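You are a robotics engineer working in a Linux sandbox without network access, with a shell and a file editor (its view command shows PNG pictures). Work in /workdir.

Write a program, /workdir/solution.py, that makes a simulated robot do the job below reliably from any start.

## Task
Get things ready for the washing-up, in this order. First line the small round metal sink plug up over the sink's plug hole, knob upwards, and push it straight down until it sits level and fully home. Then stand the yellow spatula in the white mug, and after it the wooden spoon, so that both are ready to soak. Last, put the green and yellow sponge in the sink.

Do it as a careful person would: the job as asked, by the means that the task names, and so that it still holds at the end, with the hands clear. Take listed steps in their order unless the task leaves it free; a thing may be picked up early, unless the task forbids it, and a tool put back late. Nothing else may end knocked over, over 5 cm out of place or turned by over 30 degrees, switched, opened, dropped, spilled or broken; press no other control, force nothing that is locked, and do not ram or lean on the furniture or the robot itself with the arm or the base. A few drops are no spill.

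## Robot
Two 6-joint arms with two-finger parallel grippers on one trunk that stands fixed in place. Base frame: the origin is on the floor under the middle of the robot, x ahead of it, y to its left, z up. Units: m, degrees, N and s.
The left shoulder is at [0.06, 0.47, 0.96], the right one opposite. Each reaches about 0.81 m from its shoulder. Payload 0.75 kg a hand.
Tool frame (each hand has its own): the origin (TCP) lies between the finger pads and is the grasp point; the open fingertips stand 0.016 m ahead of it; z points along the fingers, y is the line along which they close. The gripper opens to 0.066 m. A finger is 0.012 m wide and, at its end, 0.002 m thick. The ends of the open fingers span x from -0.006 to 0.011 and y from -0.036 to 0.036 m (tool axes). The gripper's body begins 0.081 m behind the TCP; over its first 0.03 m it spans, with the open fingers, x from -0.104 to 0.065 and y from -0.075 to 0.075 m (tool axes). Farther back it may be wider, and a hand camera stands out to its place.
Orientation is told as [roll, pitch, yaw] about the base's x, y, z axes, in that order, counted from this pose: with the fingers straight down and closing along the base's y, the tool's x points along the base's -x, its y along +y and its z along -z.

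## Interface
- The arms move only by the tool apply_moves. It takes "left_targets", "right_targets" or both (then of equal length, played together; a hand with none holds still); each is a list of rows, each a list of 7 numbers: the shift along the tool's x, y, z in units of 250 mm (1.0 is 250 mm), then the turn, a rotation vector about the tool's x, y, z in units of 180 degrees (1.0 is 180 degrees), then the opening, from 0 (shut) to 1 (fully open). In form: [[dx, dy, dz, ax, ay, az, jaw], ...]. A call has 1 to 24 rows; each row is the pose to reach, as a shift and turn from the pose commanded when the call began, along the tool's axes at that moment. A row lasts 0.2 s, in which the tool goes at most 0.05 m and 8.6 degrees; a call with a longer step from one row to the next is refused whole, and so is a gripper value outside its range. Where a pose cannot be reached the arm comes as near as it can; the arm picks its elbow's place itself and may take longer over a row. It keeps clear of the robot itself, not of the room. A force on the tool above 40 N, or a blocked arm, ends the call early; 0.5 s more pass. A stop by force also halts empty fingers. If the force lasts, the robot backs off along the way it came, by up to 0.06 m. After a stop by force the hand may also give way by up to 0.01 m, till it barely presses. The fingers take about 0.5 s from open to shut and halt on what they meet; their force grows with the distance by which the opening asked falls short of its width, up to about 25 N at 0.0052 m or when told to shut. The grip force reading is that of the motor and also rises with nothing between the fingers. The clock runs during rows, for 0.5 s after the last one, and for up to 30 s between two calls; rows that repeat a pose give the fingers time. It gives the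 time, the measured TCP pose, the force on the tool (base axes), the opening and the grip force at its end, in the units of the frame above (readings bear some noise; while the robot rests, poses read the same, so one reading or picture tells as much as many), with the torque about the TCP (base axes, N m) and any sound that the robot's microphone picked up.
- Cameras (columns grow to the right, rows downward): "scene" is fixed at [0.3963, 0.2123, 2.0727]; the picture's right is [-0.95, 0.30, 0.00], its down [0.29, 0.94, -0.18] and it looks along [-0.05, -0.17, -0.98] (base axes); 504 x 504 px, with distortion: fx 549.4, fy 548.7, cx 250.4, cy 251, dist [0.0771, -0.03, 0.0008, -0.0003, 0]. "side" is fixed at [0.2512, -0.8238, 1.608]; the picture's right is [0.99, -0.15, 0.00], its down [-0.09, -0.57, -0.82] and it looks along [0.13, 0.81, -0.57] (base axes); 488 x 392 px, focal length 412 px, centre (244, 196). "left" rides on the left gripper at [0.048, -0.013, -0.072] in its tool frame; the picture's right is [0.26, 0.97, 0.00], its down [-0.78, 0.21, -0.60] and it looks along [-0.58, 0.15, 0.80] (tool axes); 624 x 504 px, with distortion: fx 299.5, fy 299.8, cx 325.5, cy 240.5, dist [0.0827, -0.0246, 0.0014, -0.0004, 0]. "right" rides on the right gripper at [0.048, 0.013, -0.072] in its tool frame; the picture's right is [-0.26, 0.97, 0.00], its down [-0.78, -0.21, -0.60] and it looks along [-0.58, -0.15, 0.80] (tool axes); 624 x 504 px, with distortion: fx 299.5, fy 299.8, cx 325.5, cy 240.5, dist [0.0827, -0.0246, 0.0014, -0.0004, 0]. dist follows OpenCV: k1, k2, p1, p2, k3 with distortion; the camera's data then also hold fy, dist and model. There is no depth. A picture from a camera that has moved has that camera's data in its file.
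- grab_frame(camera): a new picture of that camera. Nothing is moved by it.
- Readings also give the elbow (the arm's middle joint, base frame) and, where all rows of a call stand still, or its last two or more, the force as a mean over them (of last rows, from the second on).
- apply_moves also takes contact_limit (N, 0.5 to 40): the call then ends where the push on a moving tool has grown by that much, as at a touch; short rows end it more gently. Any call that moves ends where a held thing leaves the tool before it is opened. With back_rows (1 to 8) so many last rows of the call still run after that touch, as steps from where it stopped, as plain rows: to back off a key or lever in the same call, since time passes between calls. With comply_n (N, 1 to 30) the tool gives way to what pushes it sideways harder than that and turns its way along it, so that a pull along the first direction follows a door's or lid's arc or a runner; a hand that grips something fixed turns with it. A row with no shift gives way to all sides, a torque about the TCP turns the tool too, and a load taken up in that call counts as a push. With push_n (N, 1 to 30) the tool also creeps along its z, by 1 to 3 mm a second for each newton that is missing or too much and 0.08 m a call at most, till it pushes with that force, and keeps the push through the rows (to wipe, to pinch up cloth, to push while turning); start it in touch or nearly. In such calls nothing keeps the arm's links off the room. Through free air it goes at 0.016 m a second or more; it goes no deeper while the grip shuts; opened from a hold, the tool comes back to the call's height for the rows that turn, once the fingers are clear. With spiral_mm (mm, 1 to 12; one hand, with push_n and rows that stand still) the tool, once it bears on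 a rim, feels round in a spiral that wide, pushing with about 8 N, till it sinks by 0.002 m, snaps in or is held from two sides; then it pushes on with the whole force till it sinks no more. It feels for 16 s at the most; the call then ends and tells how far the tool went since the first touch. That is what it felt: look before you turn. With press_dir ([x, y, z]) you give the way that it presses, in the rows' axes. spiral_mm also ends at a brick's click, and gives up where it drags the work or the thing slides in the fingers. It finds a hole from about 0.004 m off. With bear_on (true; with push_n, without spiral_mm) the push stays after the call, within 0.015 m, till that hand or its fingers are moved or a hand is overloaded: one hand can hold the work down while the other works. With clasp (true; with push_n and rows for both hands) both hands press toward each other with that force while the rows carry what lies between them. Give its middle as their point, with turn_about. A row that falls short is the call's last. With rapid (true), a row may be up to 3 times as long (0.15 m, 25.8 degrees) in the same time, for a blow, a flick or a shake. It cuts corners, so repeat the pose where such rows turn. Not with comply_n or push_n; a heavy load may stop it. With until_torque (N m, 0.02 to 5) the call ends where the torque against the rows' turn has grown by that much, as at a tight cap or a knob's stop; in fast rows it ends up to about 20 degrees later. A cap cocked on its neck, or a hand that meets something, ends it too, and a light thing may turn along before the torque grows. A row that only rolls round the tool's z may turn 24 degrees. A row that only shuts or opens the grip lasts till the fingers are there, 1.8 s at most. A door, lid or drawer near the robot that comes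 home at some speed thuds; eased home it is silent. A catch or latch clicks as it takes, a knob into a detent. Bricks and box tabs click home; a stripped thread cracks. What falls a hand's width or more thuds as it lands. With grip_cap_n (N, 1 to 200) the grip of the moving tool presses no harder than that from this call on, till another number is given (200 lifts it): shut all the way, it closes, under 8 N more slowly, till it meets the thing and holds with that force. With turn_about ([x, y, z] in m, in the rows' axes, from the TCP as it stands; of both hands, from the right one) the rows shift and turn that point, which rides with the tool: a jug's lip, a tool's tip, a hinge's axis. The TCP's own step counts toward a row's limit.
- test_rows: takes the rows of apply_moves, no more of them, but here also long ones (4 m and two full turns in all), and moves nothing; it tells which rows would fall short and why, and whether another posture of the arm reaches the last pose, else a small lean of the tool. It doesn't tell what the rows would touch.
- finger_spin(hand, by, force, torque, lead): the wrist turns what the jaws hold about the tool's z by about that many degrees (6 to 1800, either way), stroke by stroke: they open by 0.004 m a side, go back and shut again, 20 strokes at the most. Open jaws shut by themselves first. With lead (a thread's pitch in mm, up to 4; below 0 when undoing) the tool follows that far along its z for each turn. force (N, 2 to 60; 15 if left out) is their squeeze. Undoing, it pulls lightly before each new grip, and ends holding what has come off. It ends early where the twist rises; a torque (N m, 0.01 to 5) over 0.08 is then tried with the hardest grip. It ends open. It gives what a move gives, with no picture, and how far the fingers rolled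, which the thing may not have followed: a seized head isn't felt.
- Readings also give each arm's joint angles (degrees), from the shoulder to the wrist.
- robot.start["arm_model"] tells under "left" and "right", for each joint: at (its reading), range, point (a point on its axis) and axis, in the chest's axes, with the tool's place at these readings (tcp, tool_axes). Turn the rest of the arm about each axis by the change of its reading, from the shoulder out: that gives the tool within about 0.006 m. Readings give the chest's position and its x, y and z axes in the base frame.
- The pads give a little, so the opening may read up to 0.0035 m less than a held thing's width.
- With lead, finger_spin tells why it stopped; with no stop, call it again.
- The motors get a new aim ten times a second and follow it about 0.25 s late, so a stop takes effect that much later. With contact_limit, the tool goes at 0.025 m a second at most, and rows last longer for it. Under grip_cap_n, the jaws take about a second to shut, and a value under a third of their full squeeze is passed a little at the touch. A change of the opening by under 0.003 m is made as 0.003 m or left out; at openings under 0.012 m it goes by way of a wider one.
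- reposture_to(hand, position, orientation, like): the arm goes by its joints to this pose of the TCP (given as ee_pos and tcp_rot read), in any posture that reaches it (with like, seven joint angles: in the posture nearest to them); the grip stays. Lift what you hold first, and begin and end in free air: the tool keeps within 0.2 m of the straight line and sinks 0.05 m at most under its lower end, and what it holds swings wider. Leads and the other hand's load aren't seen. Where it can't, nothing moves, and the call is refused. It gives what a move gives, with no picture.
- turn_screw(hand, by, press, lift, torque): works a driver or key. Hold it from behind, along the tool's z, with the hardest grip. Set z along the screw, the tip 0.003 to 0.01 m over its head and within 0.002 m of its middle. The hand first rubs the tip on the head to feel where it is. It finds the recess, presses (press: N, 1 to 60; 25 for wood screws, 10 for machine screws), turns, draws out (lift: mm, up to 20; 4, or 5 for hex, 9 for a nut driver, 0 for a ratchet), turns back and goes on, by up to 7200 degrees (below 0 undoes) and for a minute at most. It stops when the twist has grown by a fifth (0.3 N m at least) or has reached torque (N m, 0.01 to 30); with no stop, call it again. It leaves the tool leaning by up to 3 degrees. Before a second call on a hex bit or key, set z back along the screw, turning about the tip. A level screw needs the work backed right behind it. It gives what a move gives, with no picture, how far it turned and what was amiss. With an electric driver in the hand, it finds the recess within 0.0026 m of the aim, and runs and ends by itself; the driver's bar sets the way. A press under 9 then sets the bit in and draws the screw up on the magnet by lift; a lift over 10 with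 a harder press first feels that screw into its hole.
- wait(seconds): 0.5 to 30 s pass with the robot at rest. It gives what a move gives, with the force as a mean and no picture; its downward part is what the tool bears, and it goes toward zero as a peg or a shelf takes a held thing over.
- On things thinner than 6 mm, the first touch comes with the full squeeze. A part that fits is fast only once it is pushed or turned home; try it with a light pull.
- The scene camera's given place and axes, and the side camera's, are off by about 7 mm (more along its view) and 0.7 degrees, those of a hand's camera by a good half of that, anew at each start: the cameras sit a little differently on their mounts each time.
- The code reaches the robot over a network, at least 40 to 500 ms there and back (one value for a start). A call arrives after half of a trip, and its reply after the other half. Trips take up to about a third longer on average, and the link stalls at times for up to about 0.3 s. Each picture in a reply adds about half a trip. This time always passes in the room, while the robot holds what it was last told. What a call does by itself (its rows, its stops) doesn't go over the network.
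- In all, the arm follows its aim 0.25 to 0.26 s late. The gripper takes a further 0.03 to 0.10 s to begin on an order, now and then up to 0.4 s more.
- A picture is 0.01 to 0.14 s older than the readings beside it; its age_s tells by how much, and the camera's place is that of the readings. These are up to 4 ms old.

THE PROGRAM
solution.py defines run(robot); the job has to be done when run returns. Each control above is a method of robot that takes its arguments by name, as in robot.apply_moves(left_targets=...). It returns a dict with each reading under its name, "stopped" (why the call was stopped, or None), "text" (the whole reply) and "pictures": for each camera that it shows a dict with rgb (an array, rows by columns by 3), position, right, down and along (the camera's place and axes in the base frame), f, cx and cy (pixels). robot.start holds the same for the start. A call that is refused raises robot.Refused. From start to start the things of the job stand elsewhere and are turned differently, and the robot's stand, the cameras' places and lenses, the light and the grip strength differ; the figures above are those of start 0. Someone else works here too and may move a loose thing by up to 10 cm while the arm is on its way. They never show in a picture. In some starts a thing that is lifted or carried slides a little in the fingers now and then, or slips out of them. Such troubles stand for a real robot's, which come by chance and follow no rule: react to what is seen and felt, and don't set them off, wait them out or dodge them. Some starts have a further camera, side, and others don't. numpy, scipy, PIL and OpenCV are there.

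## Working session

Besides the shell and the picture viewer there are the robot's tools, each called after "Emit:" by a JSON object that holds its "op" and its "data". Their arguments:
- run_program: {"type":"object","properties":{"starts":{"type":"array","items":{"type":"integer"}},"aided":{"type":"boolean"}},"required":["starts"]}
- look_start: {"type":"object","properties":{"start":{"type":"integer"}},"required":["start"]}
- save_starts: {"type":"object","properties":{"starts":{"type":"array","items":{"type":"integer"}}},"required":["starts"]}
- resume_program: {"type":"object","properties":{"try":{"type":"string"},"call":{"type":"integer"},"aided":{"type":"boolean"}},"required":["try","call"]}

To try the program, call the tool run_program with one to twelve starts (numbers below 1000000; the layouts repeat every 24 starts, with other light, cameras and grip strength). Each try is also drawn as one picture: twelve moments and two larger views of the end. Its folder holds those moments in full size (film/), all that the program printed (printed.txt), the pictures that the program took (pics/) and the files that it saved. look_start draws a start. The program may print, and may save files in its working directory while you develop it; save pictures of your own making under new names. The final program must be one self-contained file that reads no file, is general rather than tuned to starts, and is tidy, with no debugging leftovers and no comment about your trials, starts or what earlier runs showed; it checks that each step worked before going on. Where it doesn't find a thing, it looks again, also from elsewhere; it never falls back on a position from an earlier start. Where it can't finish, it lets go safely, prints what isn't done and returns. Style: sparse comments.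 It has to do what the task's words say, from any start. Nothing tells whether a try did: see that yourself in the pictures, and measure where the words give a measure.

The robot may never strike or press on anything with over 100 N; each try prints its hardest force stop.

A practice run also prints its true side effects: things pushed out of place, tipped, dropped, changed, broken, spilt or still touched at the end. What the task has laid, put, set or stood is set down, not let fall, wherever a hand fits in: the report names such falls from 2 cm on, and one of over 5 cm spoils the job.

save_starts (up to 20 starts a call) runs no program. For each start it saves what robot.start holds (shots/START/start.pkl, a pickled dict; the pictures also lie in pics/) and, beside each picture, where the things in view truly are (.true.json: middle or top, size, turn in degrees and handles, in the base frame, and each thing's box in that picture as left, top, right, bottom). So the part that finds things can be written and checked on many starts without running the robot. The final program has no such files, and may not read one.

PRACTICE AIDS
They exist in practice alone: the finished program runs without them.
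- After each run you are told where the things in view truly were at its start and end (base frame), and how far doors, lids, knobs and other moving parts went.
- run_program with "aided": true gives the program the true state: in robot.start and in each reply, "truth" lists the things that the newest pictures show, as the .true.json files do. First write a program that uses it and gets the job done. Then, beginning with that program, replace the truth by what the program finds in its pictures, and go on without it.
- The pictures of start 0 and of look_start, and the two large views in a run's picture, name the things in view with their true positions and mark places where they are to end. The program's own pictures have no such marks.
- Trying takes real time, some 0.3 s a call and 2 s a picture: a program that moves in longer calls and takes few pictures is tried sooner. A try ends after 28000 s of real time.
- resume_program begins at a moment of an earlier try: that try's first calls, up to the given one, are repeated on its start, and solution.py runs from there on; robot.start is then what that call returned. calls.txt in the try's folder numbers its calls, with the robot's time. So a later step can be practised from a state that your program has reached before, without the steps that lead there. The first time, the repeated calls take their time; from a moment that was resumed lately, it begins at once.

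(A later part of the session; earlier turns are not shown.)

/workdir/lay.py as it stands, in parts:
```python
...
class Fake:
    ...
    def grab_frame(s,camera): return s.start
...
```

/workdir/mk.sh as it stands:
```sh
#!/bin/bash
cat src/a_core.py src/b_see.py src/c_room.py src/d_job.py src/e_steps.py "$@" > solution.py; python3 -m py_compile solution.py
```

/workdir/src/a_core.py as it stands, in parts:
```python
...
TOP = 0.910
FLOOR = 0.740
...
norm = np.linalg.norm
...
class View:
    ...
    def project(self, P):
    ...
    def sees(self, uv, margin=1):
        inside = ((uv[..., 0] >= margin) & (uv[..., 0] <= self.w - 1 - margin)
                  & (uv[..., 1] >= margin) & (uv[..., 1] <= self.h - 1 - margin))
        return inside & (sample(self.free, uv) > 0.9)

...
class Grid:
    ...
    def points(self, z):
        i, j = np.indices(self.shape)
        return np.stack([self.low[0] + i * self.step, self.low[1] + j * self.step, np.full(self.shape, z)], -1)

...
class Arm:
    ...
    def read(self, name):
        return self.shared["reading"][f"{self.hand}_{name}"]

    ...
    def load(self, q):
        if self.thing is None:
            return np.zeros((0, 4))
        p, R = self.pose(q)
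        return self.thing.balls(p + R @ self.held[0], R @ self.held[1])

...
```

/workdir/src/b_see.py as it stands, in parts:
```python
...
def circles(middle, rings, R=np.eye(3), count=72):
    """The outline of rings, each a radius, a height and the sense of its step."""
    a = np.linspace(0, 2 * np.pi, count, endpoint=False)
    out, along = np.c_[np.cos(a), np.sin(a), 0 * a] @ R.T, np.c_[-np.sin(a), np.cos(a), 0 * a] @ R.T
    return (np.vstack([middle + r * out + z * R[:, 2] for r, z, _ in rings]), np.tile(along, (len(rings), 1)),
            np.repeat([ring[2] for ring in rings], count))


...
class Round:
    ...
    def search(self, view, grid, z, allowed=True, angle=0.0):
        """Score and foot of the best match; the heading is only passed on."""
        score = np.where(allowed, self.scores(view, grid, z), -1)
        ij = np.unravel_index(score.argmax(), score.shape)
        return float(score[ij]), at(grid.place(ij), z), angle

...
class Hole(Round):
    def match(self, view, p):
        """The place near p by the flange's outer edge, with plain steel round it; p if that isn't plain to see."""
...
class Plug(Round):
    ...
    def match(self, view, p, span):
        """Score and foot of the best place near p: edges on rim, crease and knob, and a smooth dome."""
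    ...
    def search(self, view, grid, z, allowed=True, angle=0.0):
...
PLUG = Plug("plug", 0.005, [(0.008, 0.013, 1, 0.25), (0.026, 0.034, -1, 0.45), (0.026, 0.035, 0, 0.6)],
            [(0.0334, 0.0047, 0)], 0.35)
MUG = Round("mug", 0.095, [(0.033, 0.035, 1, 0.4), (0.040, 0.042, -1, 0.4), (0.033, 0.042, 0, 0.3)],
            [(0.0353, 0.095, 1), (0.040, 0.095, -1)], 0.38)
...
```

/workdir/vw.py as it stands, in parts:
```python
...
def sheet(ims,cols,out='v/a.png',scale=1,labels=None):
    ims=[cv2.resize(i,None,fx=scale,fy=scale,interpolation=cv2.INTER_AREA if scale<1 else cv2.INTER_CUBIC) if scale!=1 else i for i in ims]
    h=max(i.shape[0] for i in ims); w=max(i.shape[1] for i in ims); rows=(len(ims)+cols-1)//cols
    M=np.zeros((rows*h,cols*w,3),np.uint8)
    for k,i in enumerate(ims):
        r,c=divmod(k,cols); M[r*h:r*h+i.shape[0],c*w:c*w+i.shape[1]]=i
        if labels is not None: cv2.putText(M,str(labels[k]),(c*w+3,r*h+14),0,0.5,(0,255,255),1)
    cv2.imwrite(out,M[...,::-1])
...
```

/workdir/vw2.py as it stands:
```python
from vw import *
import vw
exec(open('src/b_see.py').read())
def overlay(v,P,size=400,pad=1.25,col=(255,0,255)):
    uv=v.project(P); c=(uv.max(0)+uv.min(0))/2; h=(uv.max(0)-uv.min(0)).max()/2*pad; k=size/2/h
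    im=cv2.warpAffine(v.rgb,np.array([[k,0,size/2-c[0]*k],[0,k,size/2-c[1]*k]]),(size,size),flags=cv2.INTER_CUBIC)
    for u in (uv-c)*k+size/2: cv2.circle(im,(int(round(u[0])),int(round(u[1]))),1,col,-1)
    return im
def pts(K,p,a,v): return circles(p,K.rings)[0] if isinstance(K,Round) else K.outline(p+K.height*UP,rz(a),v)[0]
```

```bash
cd /workdir && python3 - <<'EOF'
import cv2,numpy as np
d='runs/045_start2400/pics/'
ims=[]
for n in ['086_scene','092_left','096_left','108_scene','110_scene','116_left']:
    im=cv2.imread(d+n+'.png'); im=cv2.resize(im,(int(im.shape[1]*420/im.shape[0]),420)); c=np.zeros((420,520,3),np.uint8); c[:,:im.shape[1]]=im[:,:520]
    cv2.putText(c,n,(5,20),0,0.7,(0,255,255),2); ims.append(c)
cv2.imwrite('v/m2400.png',np.vstack([np.hstack(ims[:3]),np.hstack(ims[3:])]))
EOF
cp solution.py final_candidate.py; ./mk.sh src/dev.py
```

```text
(no output)
```

View /workdir/v/m2400.png

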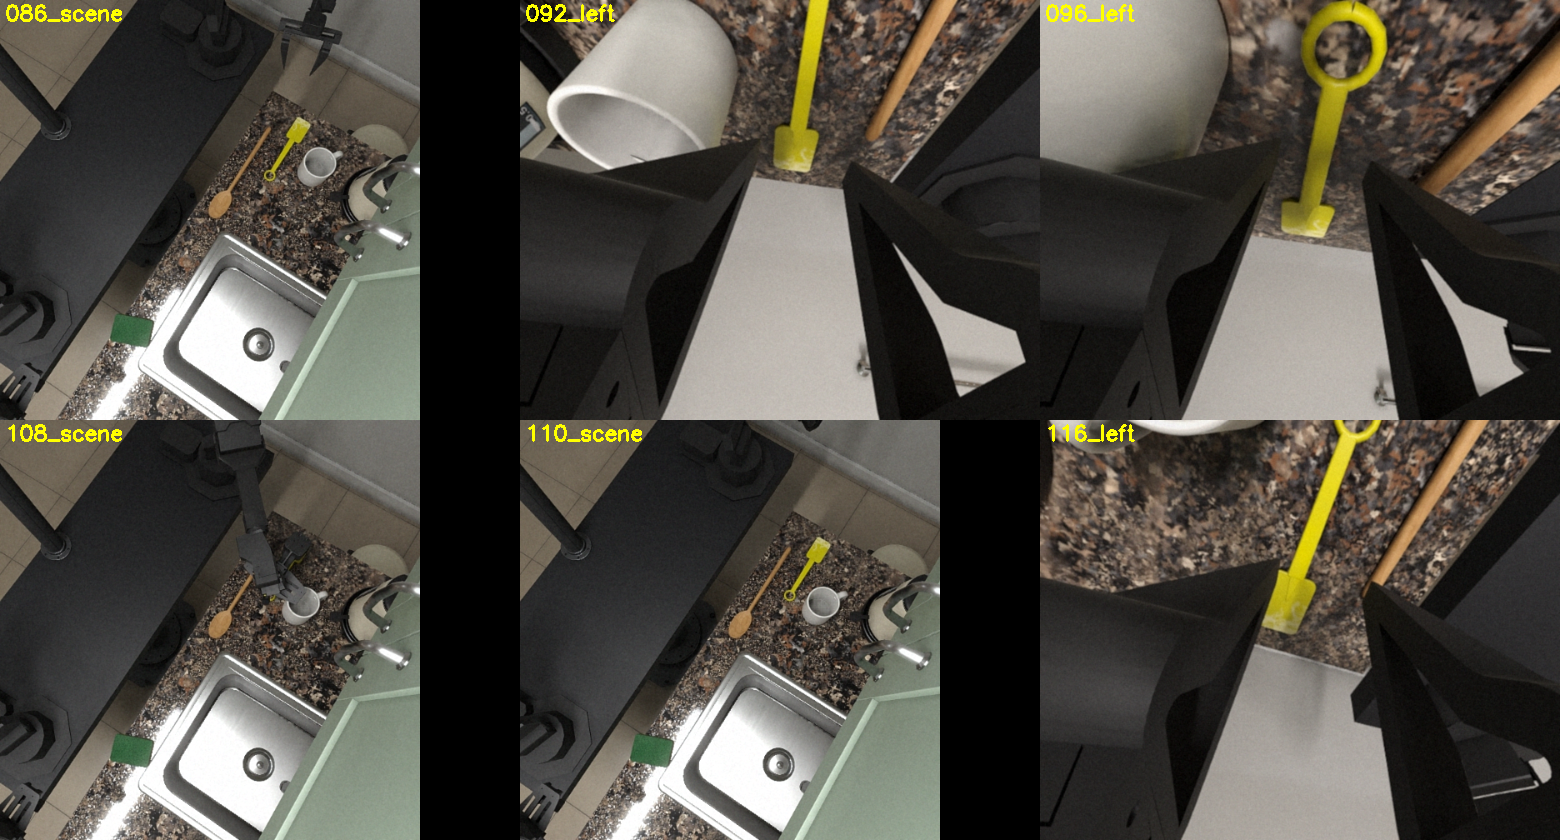

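Emit:
{"op": "run_program", "data": {"starts": [2400], "aided": true}}

```text
start 2400: the program ran to its end; ended at 285 s after 170 calls; force stops 0; side effects: none; picture: runs/046_start2400/film.png
truly, at the start (base frame, m): plug middle [0.339, -0.052, 0.925], turned 3.0 degrees; kitchen sink plug hole top [0.623, -0.21, 0.74], turned -90.0 degrees; spatula middle [0.4, 0.268, 0.913], turned -90.0 degrees; mug middle [0.5, 0.264, 0.957], turned 60.0 degrees; wooden spoon middle [0.33, 0.15, 0.918], turned -90.0 degrees; sponge middle [0.318, -0.344, 0.927]; sink bowl inside top [0.593, -0.21, 0.74], turned -90.0 degrees; kettle lid middle [0.671, 0.265, 1.125], turned to -0.0 degrees (shut 0.0, open 82.0); kettle switch middle [0.573, 0.213, 0.948], turned to 0.0 degrees (shut 0.0, open 14.0); milk pan middle [0.414, -0.832, 1.007], turned 160.0 degrees
truly, at the end (base frame, m): plug middle [0.624, -0.209, 0.753], turned -29.0 degrees; kitchen sink plug hole top [0.623, -0.21, 0.74], turned -90.0 degrees; spatula middle [0.526, 0.246, 1.011], turned -4.0 degrees; mug middle [0.5, 0.264, 0.957], turned 60.0 degrees; wooden spoon middle [0.446, 0.252, 1.063], turned -5.0 degrees; sponge middle [0.504, -0.144, 0.756]; sink bowl inside top [0.593, -0.21, 0.74], turned -90.0 degrees; milk pan middle [0.414, -0.832, 1.007], turned 160.0 degrees
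truly, parts that move: kettle lid turns from 0 (shut) to 82 (open) degrees: -0 at the start, -0 to -0 on the way, -0 at the end; kettle switch turns from 0 (shut) to 14 (open) degrees: 0 at the start, 0 to 0 on the way, 0 at the end; top kitchen unit drawer slides from 0 (shut) to 475 (open) mm: 0 at the start, 0 to 0 on the way, 0 at the end; tap spout turns from 0 (shut) to 60 (open) degrees: 0 at the start, 0 to 0 on the way, 0 at the end; tap lever turns from 0 (shut) to 40 (open) degrees: 0 at the start, 0 to 0 on the way, 0 at the end; second kitchen unit drawer slides from 0 (shut) to 475 (open) mm: 0 at the start, 0 to 0 on the way, 0 at the end; kitchen unit sink cupboard door turns from 0 (shut) to 94 (open) degrees: 0 at the start, 0 to 0 on the way, 0 at the end
All done.
```

```bash
cd /workdir && cat > solution.py <<'EOF'
def run(robot):
    s = robot.start
    print(s.get('text','')[:900])
    for cam in ('scene','side','left'):
        try: r = robot.grab_frame(camera=cam)
        except Exception as e: continue
        print(cam, [(t['name'], t.get('centre', t.get('top')), t.get('yaw'), t.get('tilt')) for t in r.get('truth') or [] if t['name'] in ('mug','spatula')])
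EOF
grep -n -E "choose|grip left|pick|STOP" runs/046_start2400/log.txt | cut -c1-140; awk '/choose spatula/{f=1} f{print; n++} n>26{exit}' runs/046_start2400/log.txt | cut -c1-190
```

```text
54:   choose plug cost 0.0 p [-0.0001 -0.0002  0.0314] tilt 18 yaw 57 open 0.056
72:   pick => True
120:   choose spatula cost 2.8 p [-0.0654  0.0004  0.018 ] tilt 24 yaw -7 open 0.036
121:   grip left (0.036,) -> 0.0358 force 0.0
135:   grip left (0,) -> 0.0106 force 32.7
137:   pick => True
170:   grip left (0.045,) -> 0.0454 force 0.0
189:   choose spoon cost 0.2 p [-0.0239  0.      0.02  ] tilt 24 yaw 0 open 0.036
190:   grip left (0.036,) -> 0.0355 force 0.2
204:   grip left (0,) -> 0.0102 force 32.7
206:   pick => True
240:   grip left (0.045,) -> 0.0454 force 0.1
260:   choose sponge cost -5.4 p [-0.0316  0.0166  0.0242] tilt 20 yaw -45 open 0.066
293:   pick => True
309:   choose sponge cost 3.0 p [-0.0316  0.0166  0.0242] tilt 20 yaw -45 open 0.066
   choose spatula cost 2.8 p [-0.0654  0.0004  0.018 ] tilt 24 yaw -7 open 0.036
   grip left (0.036,) -> 0.0358 force 0.0
   route left margin 0.000
    mv l 117.8 n 58 to [0.4015 0.2041 1.0504] err [1.1 0.2 2.4] 0.6 q [ -47   24   61   20  108 -125] F [-15  17 -10] w 0.0358 
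  view 16 left t 119.0  fixed True tcp [0.4022 0.204  1.0495] innov [ 0.6 -0.  -0.9] [ 0.1 -0.   0.1]
   search spatula 0.74 [0.4023 0.2703 0.91  ] 90
   refine spatula [0.4024 0.2683 0.9097] 90 fits 0.90 seen 0.75
   confirm => True
    mv l 121.6 n 5 to [0.4006 0.203  0.9648] err [-1.4  0.1  0.8] 0.4 q [ -47   26   75   19   94 -131] F [ 3 -4  6] w 0.0358 
  view 17 left t 122.8  fixed False tcp [0.4004 0.2031 0.9643] innov [-0.2  0.1 -0.5] [ 0.1  0.1 -0. ]
   search spatula 0.80 [0.4014 0.2693 0.91  ] 90
   refine spatula [0.4023 0.2703 0.9086] 90 fits 0.88 seen 0.91
   confirm => True
    mv l 124.7 n 1 to [0.4032 0.2055 0.9397] err [ 1.3  0.6 -0.3] 0.5 q [ -47   27   78   19   90 -133] F [ 2 -4  6] w 0.0358 
    mv l 126.0 n 1 to [0.4022 0.2043 0.9282] err [ 0.3 -0.6  1.2] 0.3 q [ -47   27   80   19   88 -133] F [ 3 -3  8] w 0.0358 
   grip left (0,) -> 0.0106 force 32.7
    mv l 130.2 n 3 to [0.4005 0.204  0.9701] err [-0.1  0.1 -2.9] 0.2 q [ -47   25   75   20   95 -131] F [ -1   3 -10] w 0.0106 
   pick => True
      TRUE spatula (0.407, 0.268, 0.955) -98.0 0
  view 18 scene
   search mug 0.79 [0.4934 0.2494 0.91  ] 0
   refine mug [0.4935 0.2495 0.91  ] 0 fits 1.00 seen 1.00
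   spot => True
   route left margin 0.000
    mv l 142.2 n 77 to [0.4894 0.2524 1.2078] err [-0.5  2.8  5.4] 0.6 q [-42  -7  93  54  47 120] F [ 2 -3  7] w 0.0106 
      TRUE spatula (0.504, 0.25, 1.14) -172.0 91
  view 19 left t 143.4  fixed False tcp [0.4898 0.2526 1.207 ] innov [ 0.4  0.2 -0.8] [0.  0.  0.1]
```

Emit:
{"op": "resume_program", "data": {"try": "045_start2400", "call": 84, "aided": true}}

```text
start 2400: the program ran to its end; ended at 136 s after 3 calls; force stops 0; side effects: mug is still touched; picture: runs/047_start2400/film.png
truly, at the start (base frame, m): plug middle [0.339, -0.052, 0.925], turned 3.0 degrees; kitchen sink plug hole top [0.623, -0.21, 0.74], turned -90.0 degrees; spatula middle [0.4, 0.268, 0.913], turned -90.0 degrees; mug middle [0.5, 0.264, 0.957], turned 60.0 degrees; wooden spoon middle [0.33, 0.15, 0.918], turned -90.0 degrees; sponge middle [0.318, -0.344, 0.927]; sink bowl inside top [0.593, -0.21, 0.74], turned -90.0 degrees; kettle lid middle [0.671, 0.265, 1.125], turned to -0.0 degrees (shut 0.0, open 82.0); kettle switch middle [0.573, 0.213, 0.948], turned to 0.0 degrees (shut 0.0, open 14.0); milk pan middle [0.414, -0.832, 1.007], turned 160.0 degrees
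truly, at the end (base frame, m): plug middle [0.624, -0.209, 0.753], turned -29.0 degrees; kitchen sink plug hole top [0.623, -0.21, 0.74], turned -90.0 degrees; spatula middle [0.4, 0.268, 0.913], turned -90.0 degrees; mug middle [0.491, 0.197, 0.957], turned 54.0 degrees; wooden spoon middle [0.33, 0.15, 0.918], turned -90.0 degrees; sponge middle [0.318, -0.344, 0.927]; sink bowl inside top [0.593, -0.21, 0.74], turned -90.0 degrees; kettle switch middle [0.573, 0.213, 0.948], turned to 0.0 degrees (shut 0.0, open 14.0); kettle middle [0.67, 0.237, 1.024], turned -90.0 degrees; kettle base middle [0.67, 0.268, 0.921], turned -90.0 degrees; kettle lid middle [0.671, 0.265, 1.125], turned to -0.0 degrees (shut 0.0, open 82.0); milk pan middle [0.414, -0.832, 1.007], turned 160.0 degrees
truly, parts that move: kettle lid turns from 0 (shut) to 82 (open) degrees: -0 at the start, -0 to -0 on the way, -0 at the end; kettle switch turns from 0 (shut) to 14 (open) degrees: 0 at the start, 0 to 0 on the way, 0 at the end; top kitchen unit drawer slides from 0 (shut) to 475 (open) mm: 0 at the start, 0 to 0 on the way, 0 at the end; tap spout turns from 0 (shut) to 60 (open) degrees: 0 at the start, 0 to 0 on the way, 0 at the end; tap lever turns from 0 (shut) to 40 (open) degrees: 0 at the start, 0 to 0 on the way, 0 at the end; second kitchen unit drawer slides from 0 (shut) to 475 (open) mm: 0 at the start, 0 to 0 on the way, 0 at the end; kitchen unit sink cupboard door turns from 0 (shut) to 94 (open) degrees: 0 at the start, 0 to 0 on the way, 0 at the end
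time: 135.5
left_ee_pos: [0.4006, 0.1989, 0.9426]
left_tcp_rot: [-2.6, -23.2, 82.4]
left_contact_force: [11.8, -18.2, 17.1]
left_ft_torque: [-0.17, -0.4, -0.04]
left_width: 0.0358
left_grip_force: 0.2
left_joint angles: [47.3, 25.6, 0.0, 79.6, -19.3, 88.1, 132.0]
left_elbow: [0.1852, 0.335, 1.205]
right_ee_pos: [0.2361, -0.5244, 1.1196]
right_tcp_rot: [0.8, -1.2, -1.7]
right_contact_force: [3.1, -0.7, 0.7]
right_ft_torque: [0.01, 0.03, 0.01]
right_width: 0.0554
right_grip_force: 0.1
right_joint angles: [-18.4, -32.2, 0.0, 108.0, 1.2, 103.4, -16.5]
right_elbow: [-0.0439, -0.4349, 1.246]
left joints allow a turn about the tool's z of: [300.0, -40.0]
chest position: [-0.0, -0.0004, 0.96]
chest axes: [[1.0, 0.0, 0.0001], [0.0, 1.0, 0.0002], [-0.0001, -0.0002, 1.0]]
scene [('spatula', [0.4, 0.268, 0.913], -90.0, 0), ('mug', [0.491, 0.197, 0.957], 54.0, 0)]
side [('spatula', [0.4, 0.268, 0.913], -90.0, 0), ('mug', [0.491, 0.197, 0.957], 54.0, 0)]
left [('spatula', [0.4, 0.268, 0.913], -90.0, 0), ('mug', [0.491, 0.197, 0.957], 54.0, 0)]
```

Emit:
{"op": "resume_program", "data": {"try": "045_start2400", "call": 81, "aided": true}}

```text
start 2400: the program ran to its end; ended at 132 s after 3 calls; force stops 0; side effects: mug is still touched; picture: runs/048_start2400/film.png
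truly, at the start (base frame, m): plug middle [0.339, -0.052, 0.925], turned 3.0 degrees; kitchen sink plug hole top [0.623, -0.21, 0.74], turned -90.0 degrees; spatula middle [0.4, 0.268, 0.913], turned -90.0 degrees; mug middle [0.5, 0.264, 0.957], turned 60.0 degrees; wooden spoon middle [0.33, 0.15, 0.918], turned -90.0 degrees; sponge middle [0.318, -0.344, 0.927]; sink bowl inside top [0.593, -0.21, 0.74], turned -90.0 degrees; kettle lid middle [0.671, 0.265, 1.125], turned to -0.0 degrees (shut 0.0, open 82.0); kettle switch middle [0.573, 0.213, 0.948], turned to 0.0 degrees (shut 0.0, open 14.0); milk pan middle [0.414, -0.832, 1.007], turned 160.0 degrees
truly, at the end (base frame, m): plug middle [0.624, -0.209, 0.753], turned -29.0 degrees; kitchen sink plug hole top [0.623, -0.21, 0.74], turned -90.0 degrees; spatula middle [0.4, 0.268, 0.913], turned -90.0 degrees; mug middle [0.491, 0.197, 0.957], turned 54.0 degrees; wooden spoon middle [0.33, 0.15, 0.918], turned -90.0 degrees; sponge middle [0.318, -0.344, 0.927]; sink bowl inside top [0.593, -0.21, 0.74], turned -90.0 degrees; kettle switch middle [0.573, 0.213, 0.948], turned to 0.0 degrees (shut 0.0, open 14.0); kettle middle [0.67, 0.237, 1.024], turned -90.0 degrees; kettle base middle [0.67, 0.268, 0.921], turned -90.0 degrees; kettle lid middle [0.671, 0.265, 1.125], turned to -0.0 degrees (shut 0.0, open 82.0); milk pan middle [0.414, -0.832, 1.007], turned 160.0 degrees
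truly, parts that move: kettle lid turns from 0 (shut) to 82 (open) degrees: -0 at the start, -0 to -0 on the way, -0 at the end; kettle switch turns from 0 (shut) to 14 (open) degrees: 0 at the start, 0 to 0 on the way, 0 at the end; top kitchen unit drawer slides from 0 (shut) to 475 (open) mm: 0 at the start, 0 to 0 on the way, 0 at the end; tap spout turns from 0 (shut) to 60 (open) degrees: 0 at the start, 0 to 0 on the way, 0 at the end; tap lever turns from 0 (shut) to 40 (open) degrees: 0 at the start, 0 to 0 on the way, 0 at the end; second kitchen unit drawer slides from 0 (shut) to 475 (open) mm: 0 at the start, 0 to 0 on the way, 0 at the end; kitchen unit sink cupboard door turns from 0 (shut) to 94 (open) degrees: 0 at the start, 0 to 0 on the way, 0 at the end
time: 131.7
left_ee_pos: [0.4017, 0.1975, 0.9516]
left_tcp_rot: [-3.2, -23.5, 84.6]
left_contact_force: [4.5, -11.1, 21.9]
left_ft_torque: [-0.07, -0.79, -0.05]
left_width: 0.0352
left_grip_force: 0.2
left_joint angles: [47.4, 25.9, 0.0, 77.5, -19.5, 90.4, 133.5]
left_elbow: [0.1852, 0.334, 1.204]
right_ee_pos: [0.2361, -0.5244, 1.1196]
right_tcp_rot: [0.8, -1.1, -1.7]
right_contact_force: [3.3, -0.7, 0.8]
right_ft_torque: [0.02, 0.04, 0.01]
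right_width: 0.0554
right_grip_force: 0.1
right_joint angles: [-18.4, -32.2, 0.0, 108.0, 1.1, 103.4, -16.5]
right_elbow: [-0.0439, -0.4349, 1.246]
left joints allow a turn about the tool's z of: [300.0, -40.0]
chest position: [-0.0003, -0.0003, 0.96]
chest axes: [[1.0, 0.0, 0.0004], [0.0, 1.0, 0.0001], [-0.0004, -0.0001, 1.0]]
scene [('spatula', [0.4, 0.268, 0.913], -90.0, 0), ('mug', [0.491, 0.197, 0.957], 54.0, 0)]
side [('spatula', [0.4, 0.268, 0.913], -90.0, 0), ('mug', [0.491, 0.197, 0.957], 54.0, 0)]
left [('spatula', [0.4, 0.268, 0.913], -90.0, 0), ('mug', [0.491, 0.197, 0.957], 54.0, 0)]
```

Emit:
{"op": "resume_program", "data": {"try": "045_start2400", "call": 82, "aided": true}}

```text
start 2400: the program ran to its end; ended at 134 s after 3 calls; force stops 0; side effects: mug is still touched; picture: runs/049_start2400/film.png
truly, at the start (base frame, m): plug middle [0.339, -0.052, 0.925], turned 3.0 degrees; kitchen sink plug hole top [0.623, -0.21, 0.74], turned -90.0 degrees; spatula middle [0.4, 0.268, 0.913], turned -90.0 degrees; mug middle [0.5, 0.264, 0.957], turned 60.0 degrees; wooden spoon middle [0.33, 0.15, 0.918], turned -90.0 degrees; sponge middle [0.318, -0.344, 0.927]; sink bowl inside top [0.593, -0.21, 0.74], turned -90.0 degrees; kettle lid middle [0.671, 0.265, 1.125], turned to -0.0 degrees (shut 0.0, open 82.0); kettle switch middle [0.573, 0.213, 0.948], turned to 0.0 degrees (shut 0.0, open 14.0); milk pan middle [0.414, -0.832, 1.007], turned 160.0 degrees
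truly, at the end (base frame, m): plug middle [0.624, -0.209, 0.753], turned -29.0 degrees; kitchen sink plug hole top [0.623, -0.21, 0.74], turned -90.0 degrees; spatula middle [0.4, 0.268, 0.913], turned -90.0 degrees; mug middle [0.491, 0.197, 0.958], turned 54.0 degrees; wooden spoon middle [0.33, 0.15, 0.918], turned -90.0 degrees; sponge middle [0.318, -0.344, 0.927]; sink bowl inside top [0.593, -0.21, 0.74], turned -90.0 degrees; kettle switch middle [0.573, 0.213, 0.948], turned to 0.0 degrees (shut 0.0, open 14.0); kettle middle [0.67, 0.237, 1.024], turned -90.0 degrees; kettle base middle [0.67, 0.268, 0.921], turned -90.0 degrees; kettle lid middle [0.671, 0.265, 1.125], turned to -0.0 degrees (shut 0.0, open 82.0); milk pan middle [0.414, -0.832, 1.007], turned 160.0 degrees
truly, parts that move: kettle lid turns from 0 (shut) to 82 (open) degrees: -0 at the start, -0 to -0 on the way, -0 at the end; kettle switch turns from 0 (shut) to 14 (open) degrees: 0 at the start, 0 to 0 on the way, 0 at the end
time: 132.9
left_ee_pos: [0.4004, 0.1975, 0.943]
left_tcp_rot: [-2.4, -23.7, 83.2]
left_contact_force: [-0.6, -5.4, 20.3]
left_ft_torque: [-0.92, -1.3, -0.17]
left_width: 0.0358
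left_grip_force: 0.2
left_joint angles: [47.4, 26.3, 0.0, 78.5, -19.3, 89.2, 132.7]
left_elbow: [0.1862, 0.333, 1.203]
right_ee_pos: [0.2361, -0.5244, 1.1196]
right_tcp_rot: [0.8, -1.2, -1.7]
right_contact_force: [3.3, -0.8, 0.8]
right_ft_torque: [0.02, 0.04, 0.01]
right_width: 0.0554
right_grip_force: 0.1
right_joint angles: [-18.4, -32.2, 0.0, 108.0, 1.1, 103.4, -16.5]
right_elbow: [-0.0439, -0.4349, 1.246]
left joints allow a turn about the tool's z of: [300.0, -40.0]
chest position: [-0.0002, -0.0003, 0.96]
chest axes: [[1.0, 0.0, 0.0004], [0.0, 1.0, 0.0001], [-0.0004, -0.0001, 1.0]]
scene [('spatula', [0.4, 0.268, 0.913], -90.0, 0), ('mug', [0.491, 0.197, 0.958], 54.0, 0)]
side [('spatula', [0.4, 0.268, 0.913], -90.0, 0), ('mug', [0.491, 0.197, 0.958], 54.0, 0)]
left [('spatula', [0.4, 0.268, 0.913], -90.0, 0), ('mug', [0.491, 0.197, 0.958], 54.0, 0)]
```

Emit:
{"op": "resume_program", "data": {"try": "045_start2400", "call": 76, "aided": true}}

```text
start 2400: the program ran to its end; ended at 126 s after 3 calls; force stops 0; side effects: none; picture: runs/050_start2400/film.png
truly, at the start (base frame, m): plug middle [0.339, -0.052, 0.925], turned 3.0 degrees; kitchen sink plug hole top [0.623, -0.21, 0.74], turned -90.0 degrees; spatula middle [0.4, 0.268, 0.913], turned -90.0 degrees; mug middle [0.5, 0.264, 0.957], turned 60.0 degrees; wooden spoon middle [0.33, 0.15, 0.918], turned -90.0 degrees; sponge middle [0.318, -0.344, 0.927]; sink bowl inside top [0.593, -0.21, 0.74], turned -90.0 degrees; kettle lid middle [0.671, 0.265, 1.125], turned to -0.0 degrees (shut 0.0, open 82.0); kettle switch middle [0.573, 0.213, 0.948], turned to 0.0 degrees (shut 0.0, open 14.0); milk pan middle [0.414, -0.832, 1.007], turned 160.0 degrees
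truly, at the end (base frame, m): plug middle [0.624, -0.209, 0.753], turned -29.0 degrees; kitchen sink plug hole top [0.623, -0.21, 0.74], turned -90.0 degrees; spatula middle [0.4, 0.268, 0.913], turned -90.0 degrees; mug middle [0.5, 0.264, 0.957], turned 60.0 degrees; wooden spoon middle [0.33, 0.15, 0.918], turned -90.0 degrees; sponge middle [0.318, -0.344, 0.927]; sink bowl inside top [0.593, -0.21, 0.74], turned -90.0 degrees; kettle switch middle [0.573, 0.213, 0.948], turned to 0.0 degrees (shut 0.0, open 14.0); kettle middle [0.67, 0.237, 1.024], turned -90.0 degrees; kettle lid middle [0.671, 0.265, 1.125], turned to -0.0 degrees (shut 0.0, open 82.0); kettle base middle [0.67, 0.268, 0.921], turned -90.0 degrees; milk pan middle [0.414, -0.832, 1.007], turned 160.0 degrees
truly, parts that move: kettle lid turns from 0 (shut) to 82 (open) degrees: -0 at the start, -0 to -0 on the way, -0 at the end; kettle switch turns from 0 (shut) to 14 (open) degrees: 0 at the start, 0 to 0 on the way, 0 at the end; top kitchen unit drawer slides from 0 (shut) to 475 (open) mm: 0 at the start, 0 to 0 on the way, 0 at the end; tap spout turns from 0 (shut) to 60 (open) degrees: 0 at the start, 0 to 0 on the way, 0 at the end; tap lever turns from 0 (shut) to 40 (open) degrees: 0 at the start, 0 to 0 on the way, 0 at the end; second kitchen unit drawer slides from 0 (shut) to 475 (open) mm: 0 at the start, 0 to 0 on the way, 0 at the end; kitchen unit sink cupboard door turns from 0 (shut) to 94 (open) degrees: 0 at the start, 0 to 0 on the way, 0 at the end
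taken
scene [('spatula', [0.4, 0.268, 0.913], -90.0, 0), ('mug', [0.5, 0.264, 0.957], 60.0, 0)]
side [('spatula', [0.4, 0.268, 0.913], -90.0, 0), ('mug', [0.5, 0.264, 0.957], 60.0, 0)]
left [('spatula', [0.4, 0.268, 0.913], -90.0, 0), ('mug', [0.5, 0.264, 0.957], 60.0, 0)]
```

View /workdir/runs/045_start2400/film/05_124s.png

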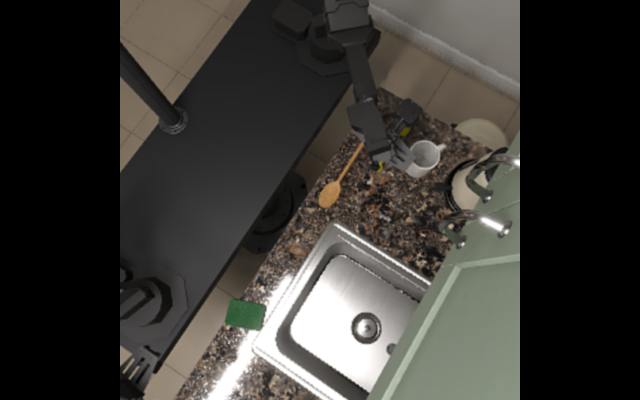

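Emit:
{"op": "resume_program", "data": {"try": "045_start2400", "call": 77, "aided": true}}

```text
start 2400: the program ran to its end; ended at 128 s after 3 calls; force stops 0; side effects: mug is still touched; picture: runs/051_start2400/film.png
truly, at the start (base frame, m): plug middle [0.339, -0.052, 0.925], turned 3.0 degrees; kitchen sink plug hole top [0.623, -0.21, 0.74], turned -90.0 degrees; spatula middle [0.4, 0.268, 0.913], turned -90.0 degrees; mug middle [0.5, 0.264, 0.957], turned 60.0 degrees; wooden spoon middle [0.33, 0.15, 0.918], turned -90.0 degrees; sponge middle [0.318, -0.344, 0.927]; sink bowl inside top [0.593, -0.21, 0.74], turned -90.0 degrees; kettle lid middle [0.671, 0.265, 1.125], turned to -0.0 degrees (shut 0.0, open 82.0); kettle switch middle [0.573, 0.213, 0.948], turned to 0.0 degrees (shut 0.0, open 14.0); milk pan middle [0.414, -0.832, 1.007], turned 160.0 degrees
truly, at the end (base frame, m): plug middle [0.624, -0.209, 0.753], turned -29.0 degrees; kitchen sink plug hole top [0.623, -0.21, 0.74], turned -90.0 degrees; spatula middle [0.4, 0.268, 0.913], turned -90.0 degrees; mug middle [0.487, 0.197, 0.957], turned 56.0 degrees; wooden spoon middle [0.33, 0.15, 0.918], turned -90.0 degrees; sponge middle [0.318, -0.344, 0.927]; sink bowl inside top [0.593, -0.21, 0.74], turned -90.0 degrees; kettle switch middle [0.573, 0.213, 0.948], turned to 0.0 degrees (shut 0.0, open 14.0); kettle middle [0.67, 0.237, 1.024], turned -90.0 degrees; kettle base middle [0.67, 0.268, 0.921], turned -90.0 degrees; kettle lid middle [0.671, 0.265, 1.125], turned to -0.0 degrees (shut 0.0, open 82.0); milk pan middle [0.414, -0.832, 1.007], turned 160.0 degrees
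truly, parts that move: kettle lid turns from 0 (shut) to 82 (open) degrees: -0 at the start, -0 to -0 on the way, -0 at the end; kettle switch turns from 0 (shut) to 14 (open) degrees: 0 at the start, 0 to 0 on the way, 0 at the end
time: 127.5
left_ee_pos: [0.3988, 0.1957, 0.9666]
left_tcp_rot: [-1.8, -24.1, 83.2]
left_contact_force: [2.5, -6.4, 11.8]
left_ft_torque: [0.15, -0.05, 0.06]
left_width: 0.0358
left_grip_force: 0.2
left_joint angles: [47.6, 25.8, 0.0, 74.8, -19.2, 94.1, 131.6]
left_elbow: [0.1842, 0.334, 1.204]
right_ee_pos: [0.2362, -0.5244, 1.1195]
right_tcp_rot: [0.8, -1.1, -1.7]
right_contact_force: [3.6, -0.8, 0.9]
right_ft_torque: [0.02, 0.05, 0.01]
right_width: 0.0554
right_grip_force: 0.1
right_joint angles: [-18.4, -32.2, 0.0, 108.0, 1.1, 103.4, -16.5]
right_elbow: [-0.0439, -0.4359, 1.246]
left joints allow a turn about the tool's z of: [300.0, -40.0]
chest position: [-0.0, -0.0002, 0.96]
chest axes: [[1.0, 0.0, 0.0002], [0.0, 1.0, 0.0], [-0.0002, 0.0, 1.0]]
scene [('spatula', [0.4, 0.268, 0.913], -90.0, 0), ('mug', [0.487, 0.197, 0.957], 56.0, 0)]
side [('spatula', [0.4, 0.268, 0.913], -90.0, 0), ('mug', [0.487, 0.197, 0.957], 56.0, 0)]
left [('spatula', [0.4, 0.268, 0.913], -90.0, 0), ('mug', [0.487, 0.197, 0.957], 56.0, 0)]
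```

```bash
cd /workdir && cp final_candidate.py solution.py && ls runs/051_start2400/pics && cat > z13.py <<'EOF'
import glob,re,numpy as np,collections
G=collections.defaultdict(list)
for f in sorted(glob.glob('runs/03[6-9]*/log.txt')+glob.glob('runs/04[0-6]*/log.txt')):
    L=open(f).read().split('\n'); thing=None; errs=[]
    for l in L:
        m=re.search(r'choose (\w+)',l)
        if m: thing=m.group(1)
        if 'confirm => True' in l: errs=[]
        m=re.search(r'mv \w \S+ n \d+ to \[[^\]]*\] err \[([^\]]*)\]',l)
        if m: errs.append(np.array(m.group(1).split(),float))
        m=re.search(r'grip \w+ \(0,\) -> (\S+)',l)
        if m and errs: G[thing].append((max(e[2] for e in errs),len(errs),float(m.group(1)),f[5:-8]))
for k,v in G.items():
    z=np.array([x[0] for x in v]); print(k,len(v),np.percentile(z,[50,90,99,100]).round(1),[x for x in v if x[0]>5])
EOF
python3 z13.py; cat vw.py | head -30
```

```text
097_scene.json
097_scene.png
098_side.json
098_side.png
099_left.json
099_left.png
plug 116 [0.6 1.9 3.2 4.3] []
spatula 82 [1.3 2.2 3.7 4.5] []
spoon 85 [0.7 1.7 2.9 3.8] []
sponge 81 [0.8 1.5 2.1 2.6] []
import sys,pickle,glob; sys.path.insert(0,'src')
from a_core import *
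np.set_printoptions(precision=4,suppress=True,linewidth=200)
def load(f,cls=View):
    d=pickle.load(open(f,'rb')); v=cls.__new__(cls); v.__dict__.update(d)
    if v.rgb.ndim<3: v.rgb=cv2.imdecode(v.rgb,1); v.free=np.unpackbits(v.free)[:v.h*v.w].reshape(v.h,v.w)
    v.free=v.free.astype(np.float32); v.grey=blur(v.rgb.mean(2),0.7); return v
def views(run,cls=View): return [load(f,cls) for f in sorted(glob.glob(f'runs/{run}/view_*.pkl'))]
def sheet(ims,cols,out='v/a.png',scale=1,labels=None):
    ims=[cv2.resize(i,None,fx=scale,fy=scale,interpolation=cv2.INTER_AREA if scale<1 else cv2.INTER_CUBIC) if scale!=1 else i for i in ims]
    h=max(i.shape[0] for i in ims); w=max(i.shape[1] for i in ims); rows=(len(ims)+cols-1)//cols
    M=np.zeros((rows*h,cols*w,3),np.uint8)
    for k,i in enumerate(ims):
        r,c=divmod(k,cols); M[r*h:r*h+i.shape[0],c*w:c*w+i.shape[1]]=i
        if labels is not None: cv2.putText(M,str(labels[k]),(c*w+3,r*h+14),0,0.5,(0,255,255),1)
    cv2.imwrite(out,M[...,::-1])
def ortho(v,o,ex,ey,xr,yr,res,g=0.01,gam=1.0):
    xs=np.arange(xr[0],xr[1],res); ys=np.arange(yr[0],yr[1],res); X,Y=np.meshgrid(xs,ys)
    P=np.array(o)+X[...,None]*np.array(ex)+Y[...,None]*np.array(ey)
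    im=cv2.remap(v.rgb,v.project(P).astype(np.float32),None,cv2.INTER_CUBIC); im=((im/255)**gam*255).astype(np.uint8); o2=im.copy()
    for k in range(int(np.ceil(xr[0]/g)),int(xr[1]/g)+1):
        c=int(round((k*g-xr[0])/res)); cv2.line(o2,(c,0),(c,len(ys)),(0,0,255) if k else (255,0,0)); 
        if k%2==0: cv2.putText(im,str(round(k*g*1000)),(c+1,10),0,0.35,(255,0,255))
    for k in range(int(np.ceil(yr[0]/g)),int(yr[1]/g)+1):
        c=int(round((k*g-yr[0])/res)); cv2.line(o2,(0,c),(len(xs),c),(0,0,255) if k else (255,0,0))
        if k%2==0: cv2.putText(im,str(round(k*g*1000)),(0,c-1),0,0.35,(255,0,255))
    return cv2.addWeighted(im,0.75,o2,0.25,0)
import json
def shot(s,cam='scene',cls=View):
    st=pickle.load(open(f'shots/{s}/start.pkl','rb')); v=cls(st['pictures'][cam]); T={}
```

```bash
cd /workdir && cat > z14.py <<'EOF'
from vw2 import *
import json,glob,re
exec(open('src/c_room.py').read())
def near(v,old):
    grid=Grid(old-0.19,old+0.19,0.002)
    return MUG.search(v,grid,TOP,norm(grid.points(TOP)-old,axis=-1)<0.13)[:2]
j=json.load(open('runs/051_start2400/pics/097_scene.json')); j['rgb']=cv2.imread('runs/051_start2400/pics/097_scene.png')[...,::-1]
v=View(j); ref=load('runs/046_start2400/view_018.pkl'); v.free=ref.free
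old=ref.places['mug'][0]
print('moved case',old,near(v,old),'unmoved',near(ref,old))
im=v.rgb.copy(); im[v.free<0.5,2]=160; sheet([im[80:300,220:440]],1,'v/a.png',3)
# false alarms: every scene view in which the mug's place is known, with and without an arm over it
R=[]
for run in sorted(glob.glob('runs/04[0-3]*')+glob.glob('runs/039*')):
    log=open(run+'/log.txt').read()
    for k in re.findall(r'view (\d+) scene',log):
        v=load(f'{run}/view_{int(k):03d}.pkl')
        if 'mug' not in v.places or v.places['mug'] is None: continue
        old=v.places['mug'][0]; s,p=near(v,old); seen=v.sees(v.project(circles(old,MUG.rings)[0])).mean()
        R.append((s,norm(p-old),seen,run[5:],k))
print(len(R),'views; hidden>30%:',sum(r[2]<0.7 for r in R))
for r in sorted([r for r in R if r[1]>0.015],reverse=True)[:22]: print('%.2f d %.3f seen %.2f %s %s'%r)
EOF
python3 z14.py
```

```text
moved case [0.4934 0.2494 0.91  ] (0.517218291759491, array([0.4794, 0.1834, 0.91  ])) unmoved (0.7931559681892395, array([0.4934, 0.2494, 0.91  ]))
689 views; hidden>30%: 23
0.22 d 0.121 seen 0.10 043_start118 36
0.22 d 0.121 seen 0.10 043_start118 37
0.21 d 0.073 seen 0.19 040_start98 33
0.21 d 0.073 seen 0.19 040_start98 32
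0.20 d 0.073 seen 0.19 040_start98 31
0.20 d 0.110 seen 0.04 039_start79 27
0.20 d 0.110 seen 0.04 039_start79 26
```

View /workdir/v/a.png

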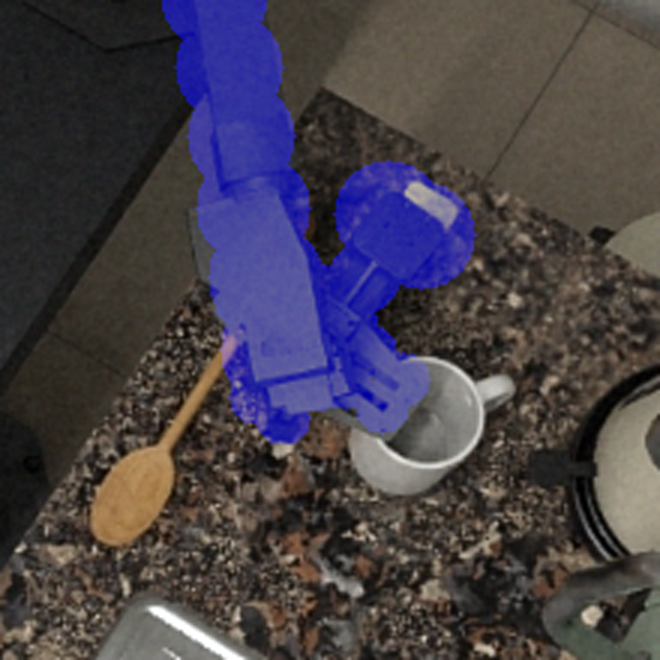

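```bash
cd /workdir && cat > z15.py <<'EOF'
from vw2 import *
import glob,re,collections
S=collections.defaultdict(list)
for run in sorted(glob.glob('runs/04[0-46]*')+glob.glob('runs/039*')):
    L=open(run+'/log.txt').read().split('\n'); hole=None; th=tp=None; n=collections.Counter()
    for i,l in enumerate(L):
        m=re.search(r'refine plug hole \[([^\]]*)\]',l)
        if m and hole is None: hole=np.array(m.group(1).split(),float)
        m=re.search(r'TRUE kitchen sink plug hole \(([^)]*)\)',l)
        if m: th=np.array(eval(m.group(1)))
        m=re.search(r'TRUE plug \(([^)]*)\)',l)
        if m: tp=np.array(eval(m.group(1)))
        m=re.search(r'view (\d+) (scene|right)',l)
        if m and hole is not None and th is not None and tp is not None:
            d=norm((tp-th)[:2]); state='in' if d<0.015 and tp[2]<0.76 else 'empty' if d>0.06 else None
            key=(m.group(2),state)
            if state is None or n[key]>=3: continue
            v=load(f'{run}/view_{int(m.group(1)):03d}.pkl')
            if m.group(2)=='right' and (norm(v.p-hole)>0.3 or (state=='in' and v.width<0.05)): continue
            if v.sees(v.project(circles(hole,PLUG.rings)[0])).mean()<0.8: continue
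            n[key]+=1
            g=Grid(hole-0.09,hole+0.09,0.002); s,p,_=PLUG.search(v,g,FLOOR,norm(g.points(FLOOR)-hole,axis=-1)<0.015)
            S[key].append((s,PLUG.match(v,hole,0.015)[0],norm(p-hole)))
for k,x in S.items(): x=np.array(x); print(k,len(x),'search',np.percentile(x[:,0],[0,5,50,95,100]).round(2),'match',np.percentile(x[:,1],[0,5,50,95,100]).round(2))
EOF
python3 z15.py
```

```text
('scene', 'empty') 85 search [0.22 0.24 0.32 0.37 0.4 ] match [0.32 0.33 0.38 0.49 0.5 ]
('right', 'empty') 26 search [0.22 0.22 0.27 0.35 0.36] match [0.25 0.27 0.31 0.38 0.43]
('right', 'in') 63 search [0.43 0.46 0.55 0.6  0.61] match [0.46 0.49 0.6  0.67 0.73]
('scene', 'in') 141 search [0.47 0.48 0.56 0.66 0.69] match [0.36 0.42 0.54 0.68 0.79]
```

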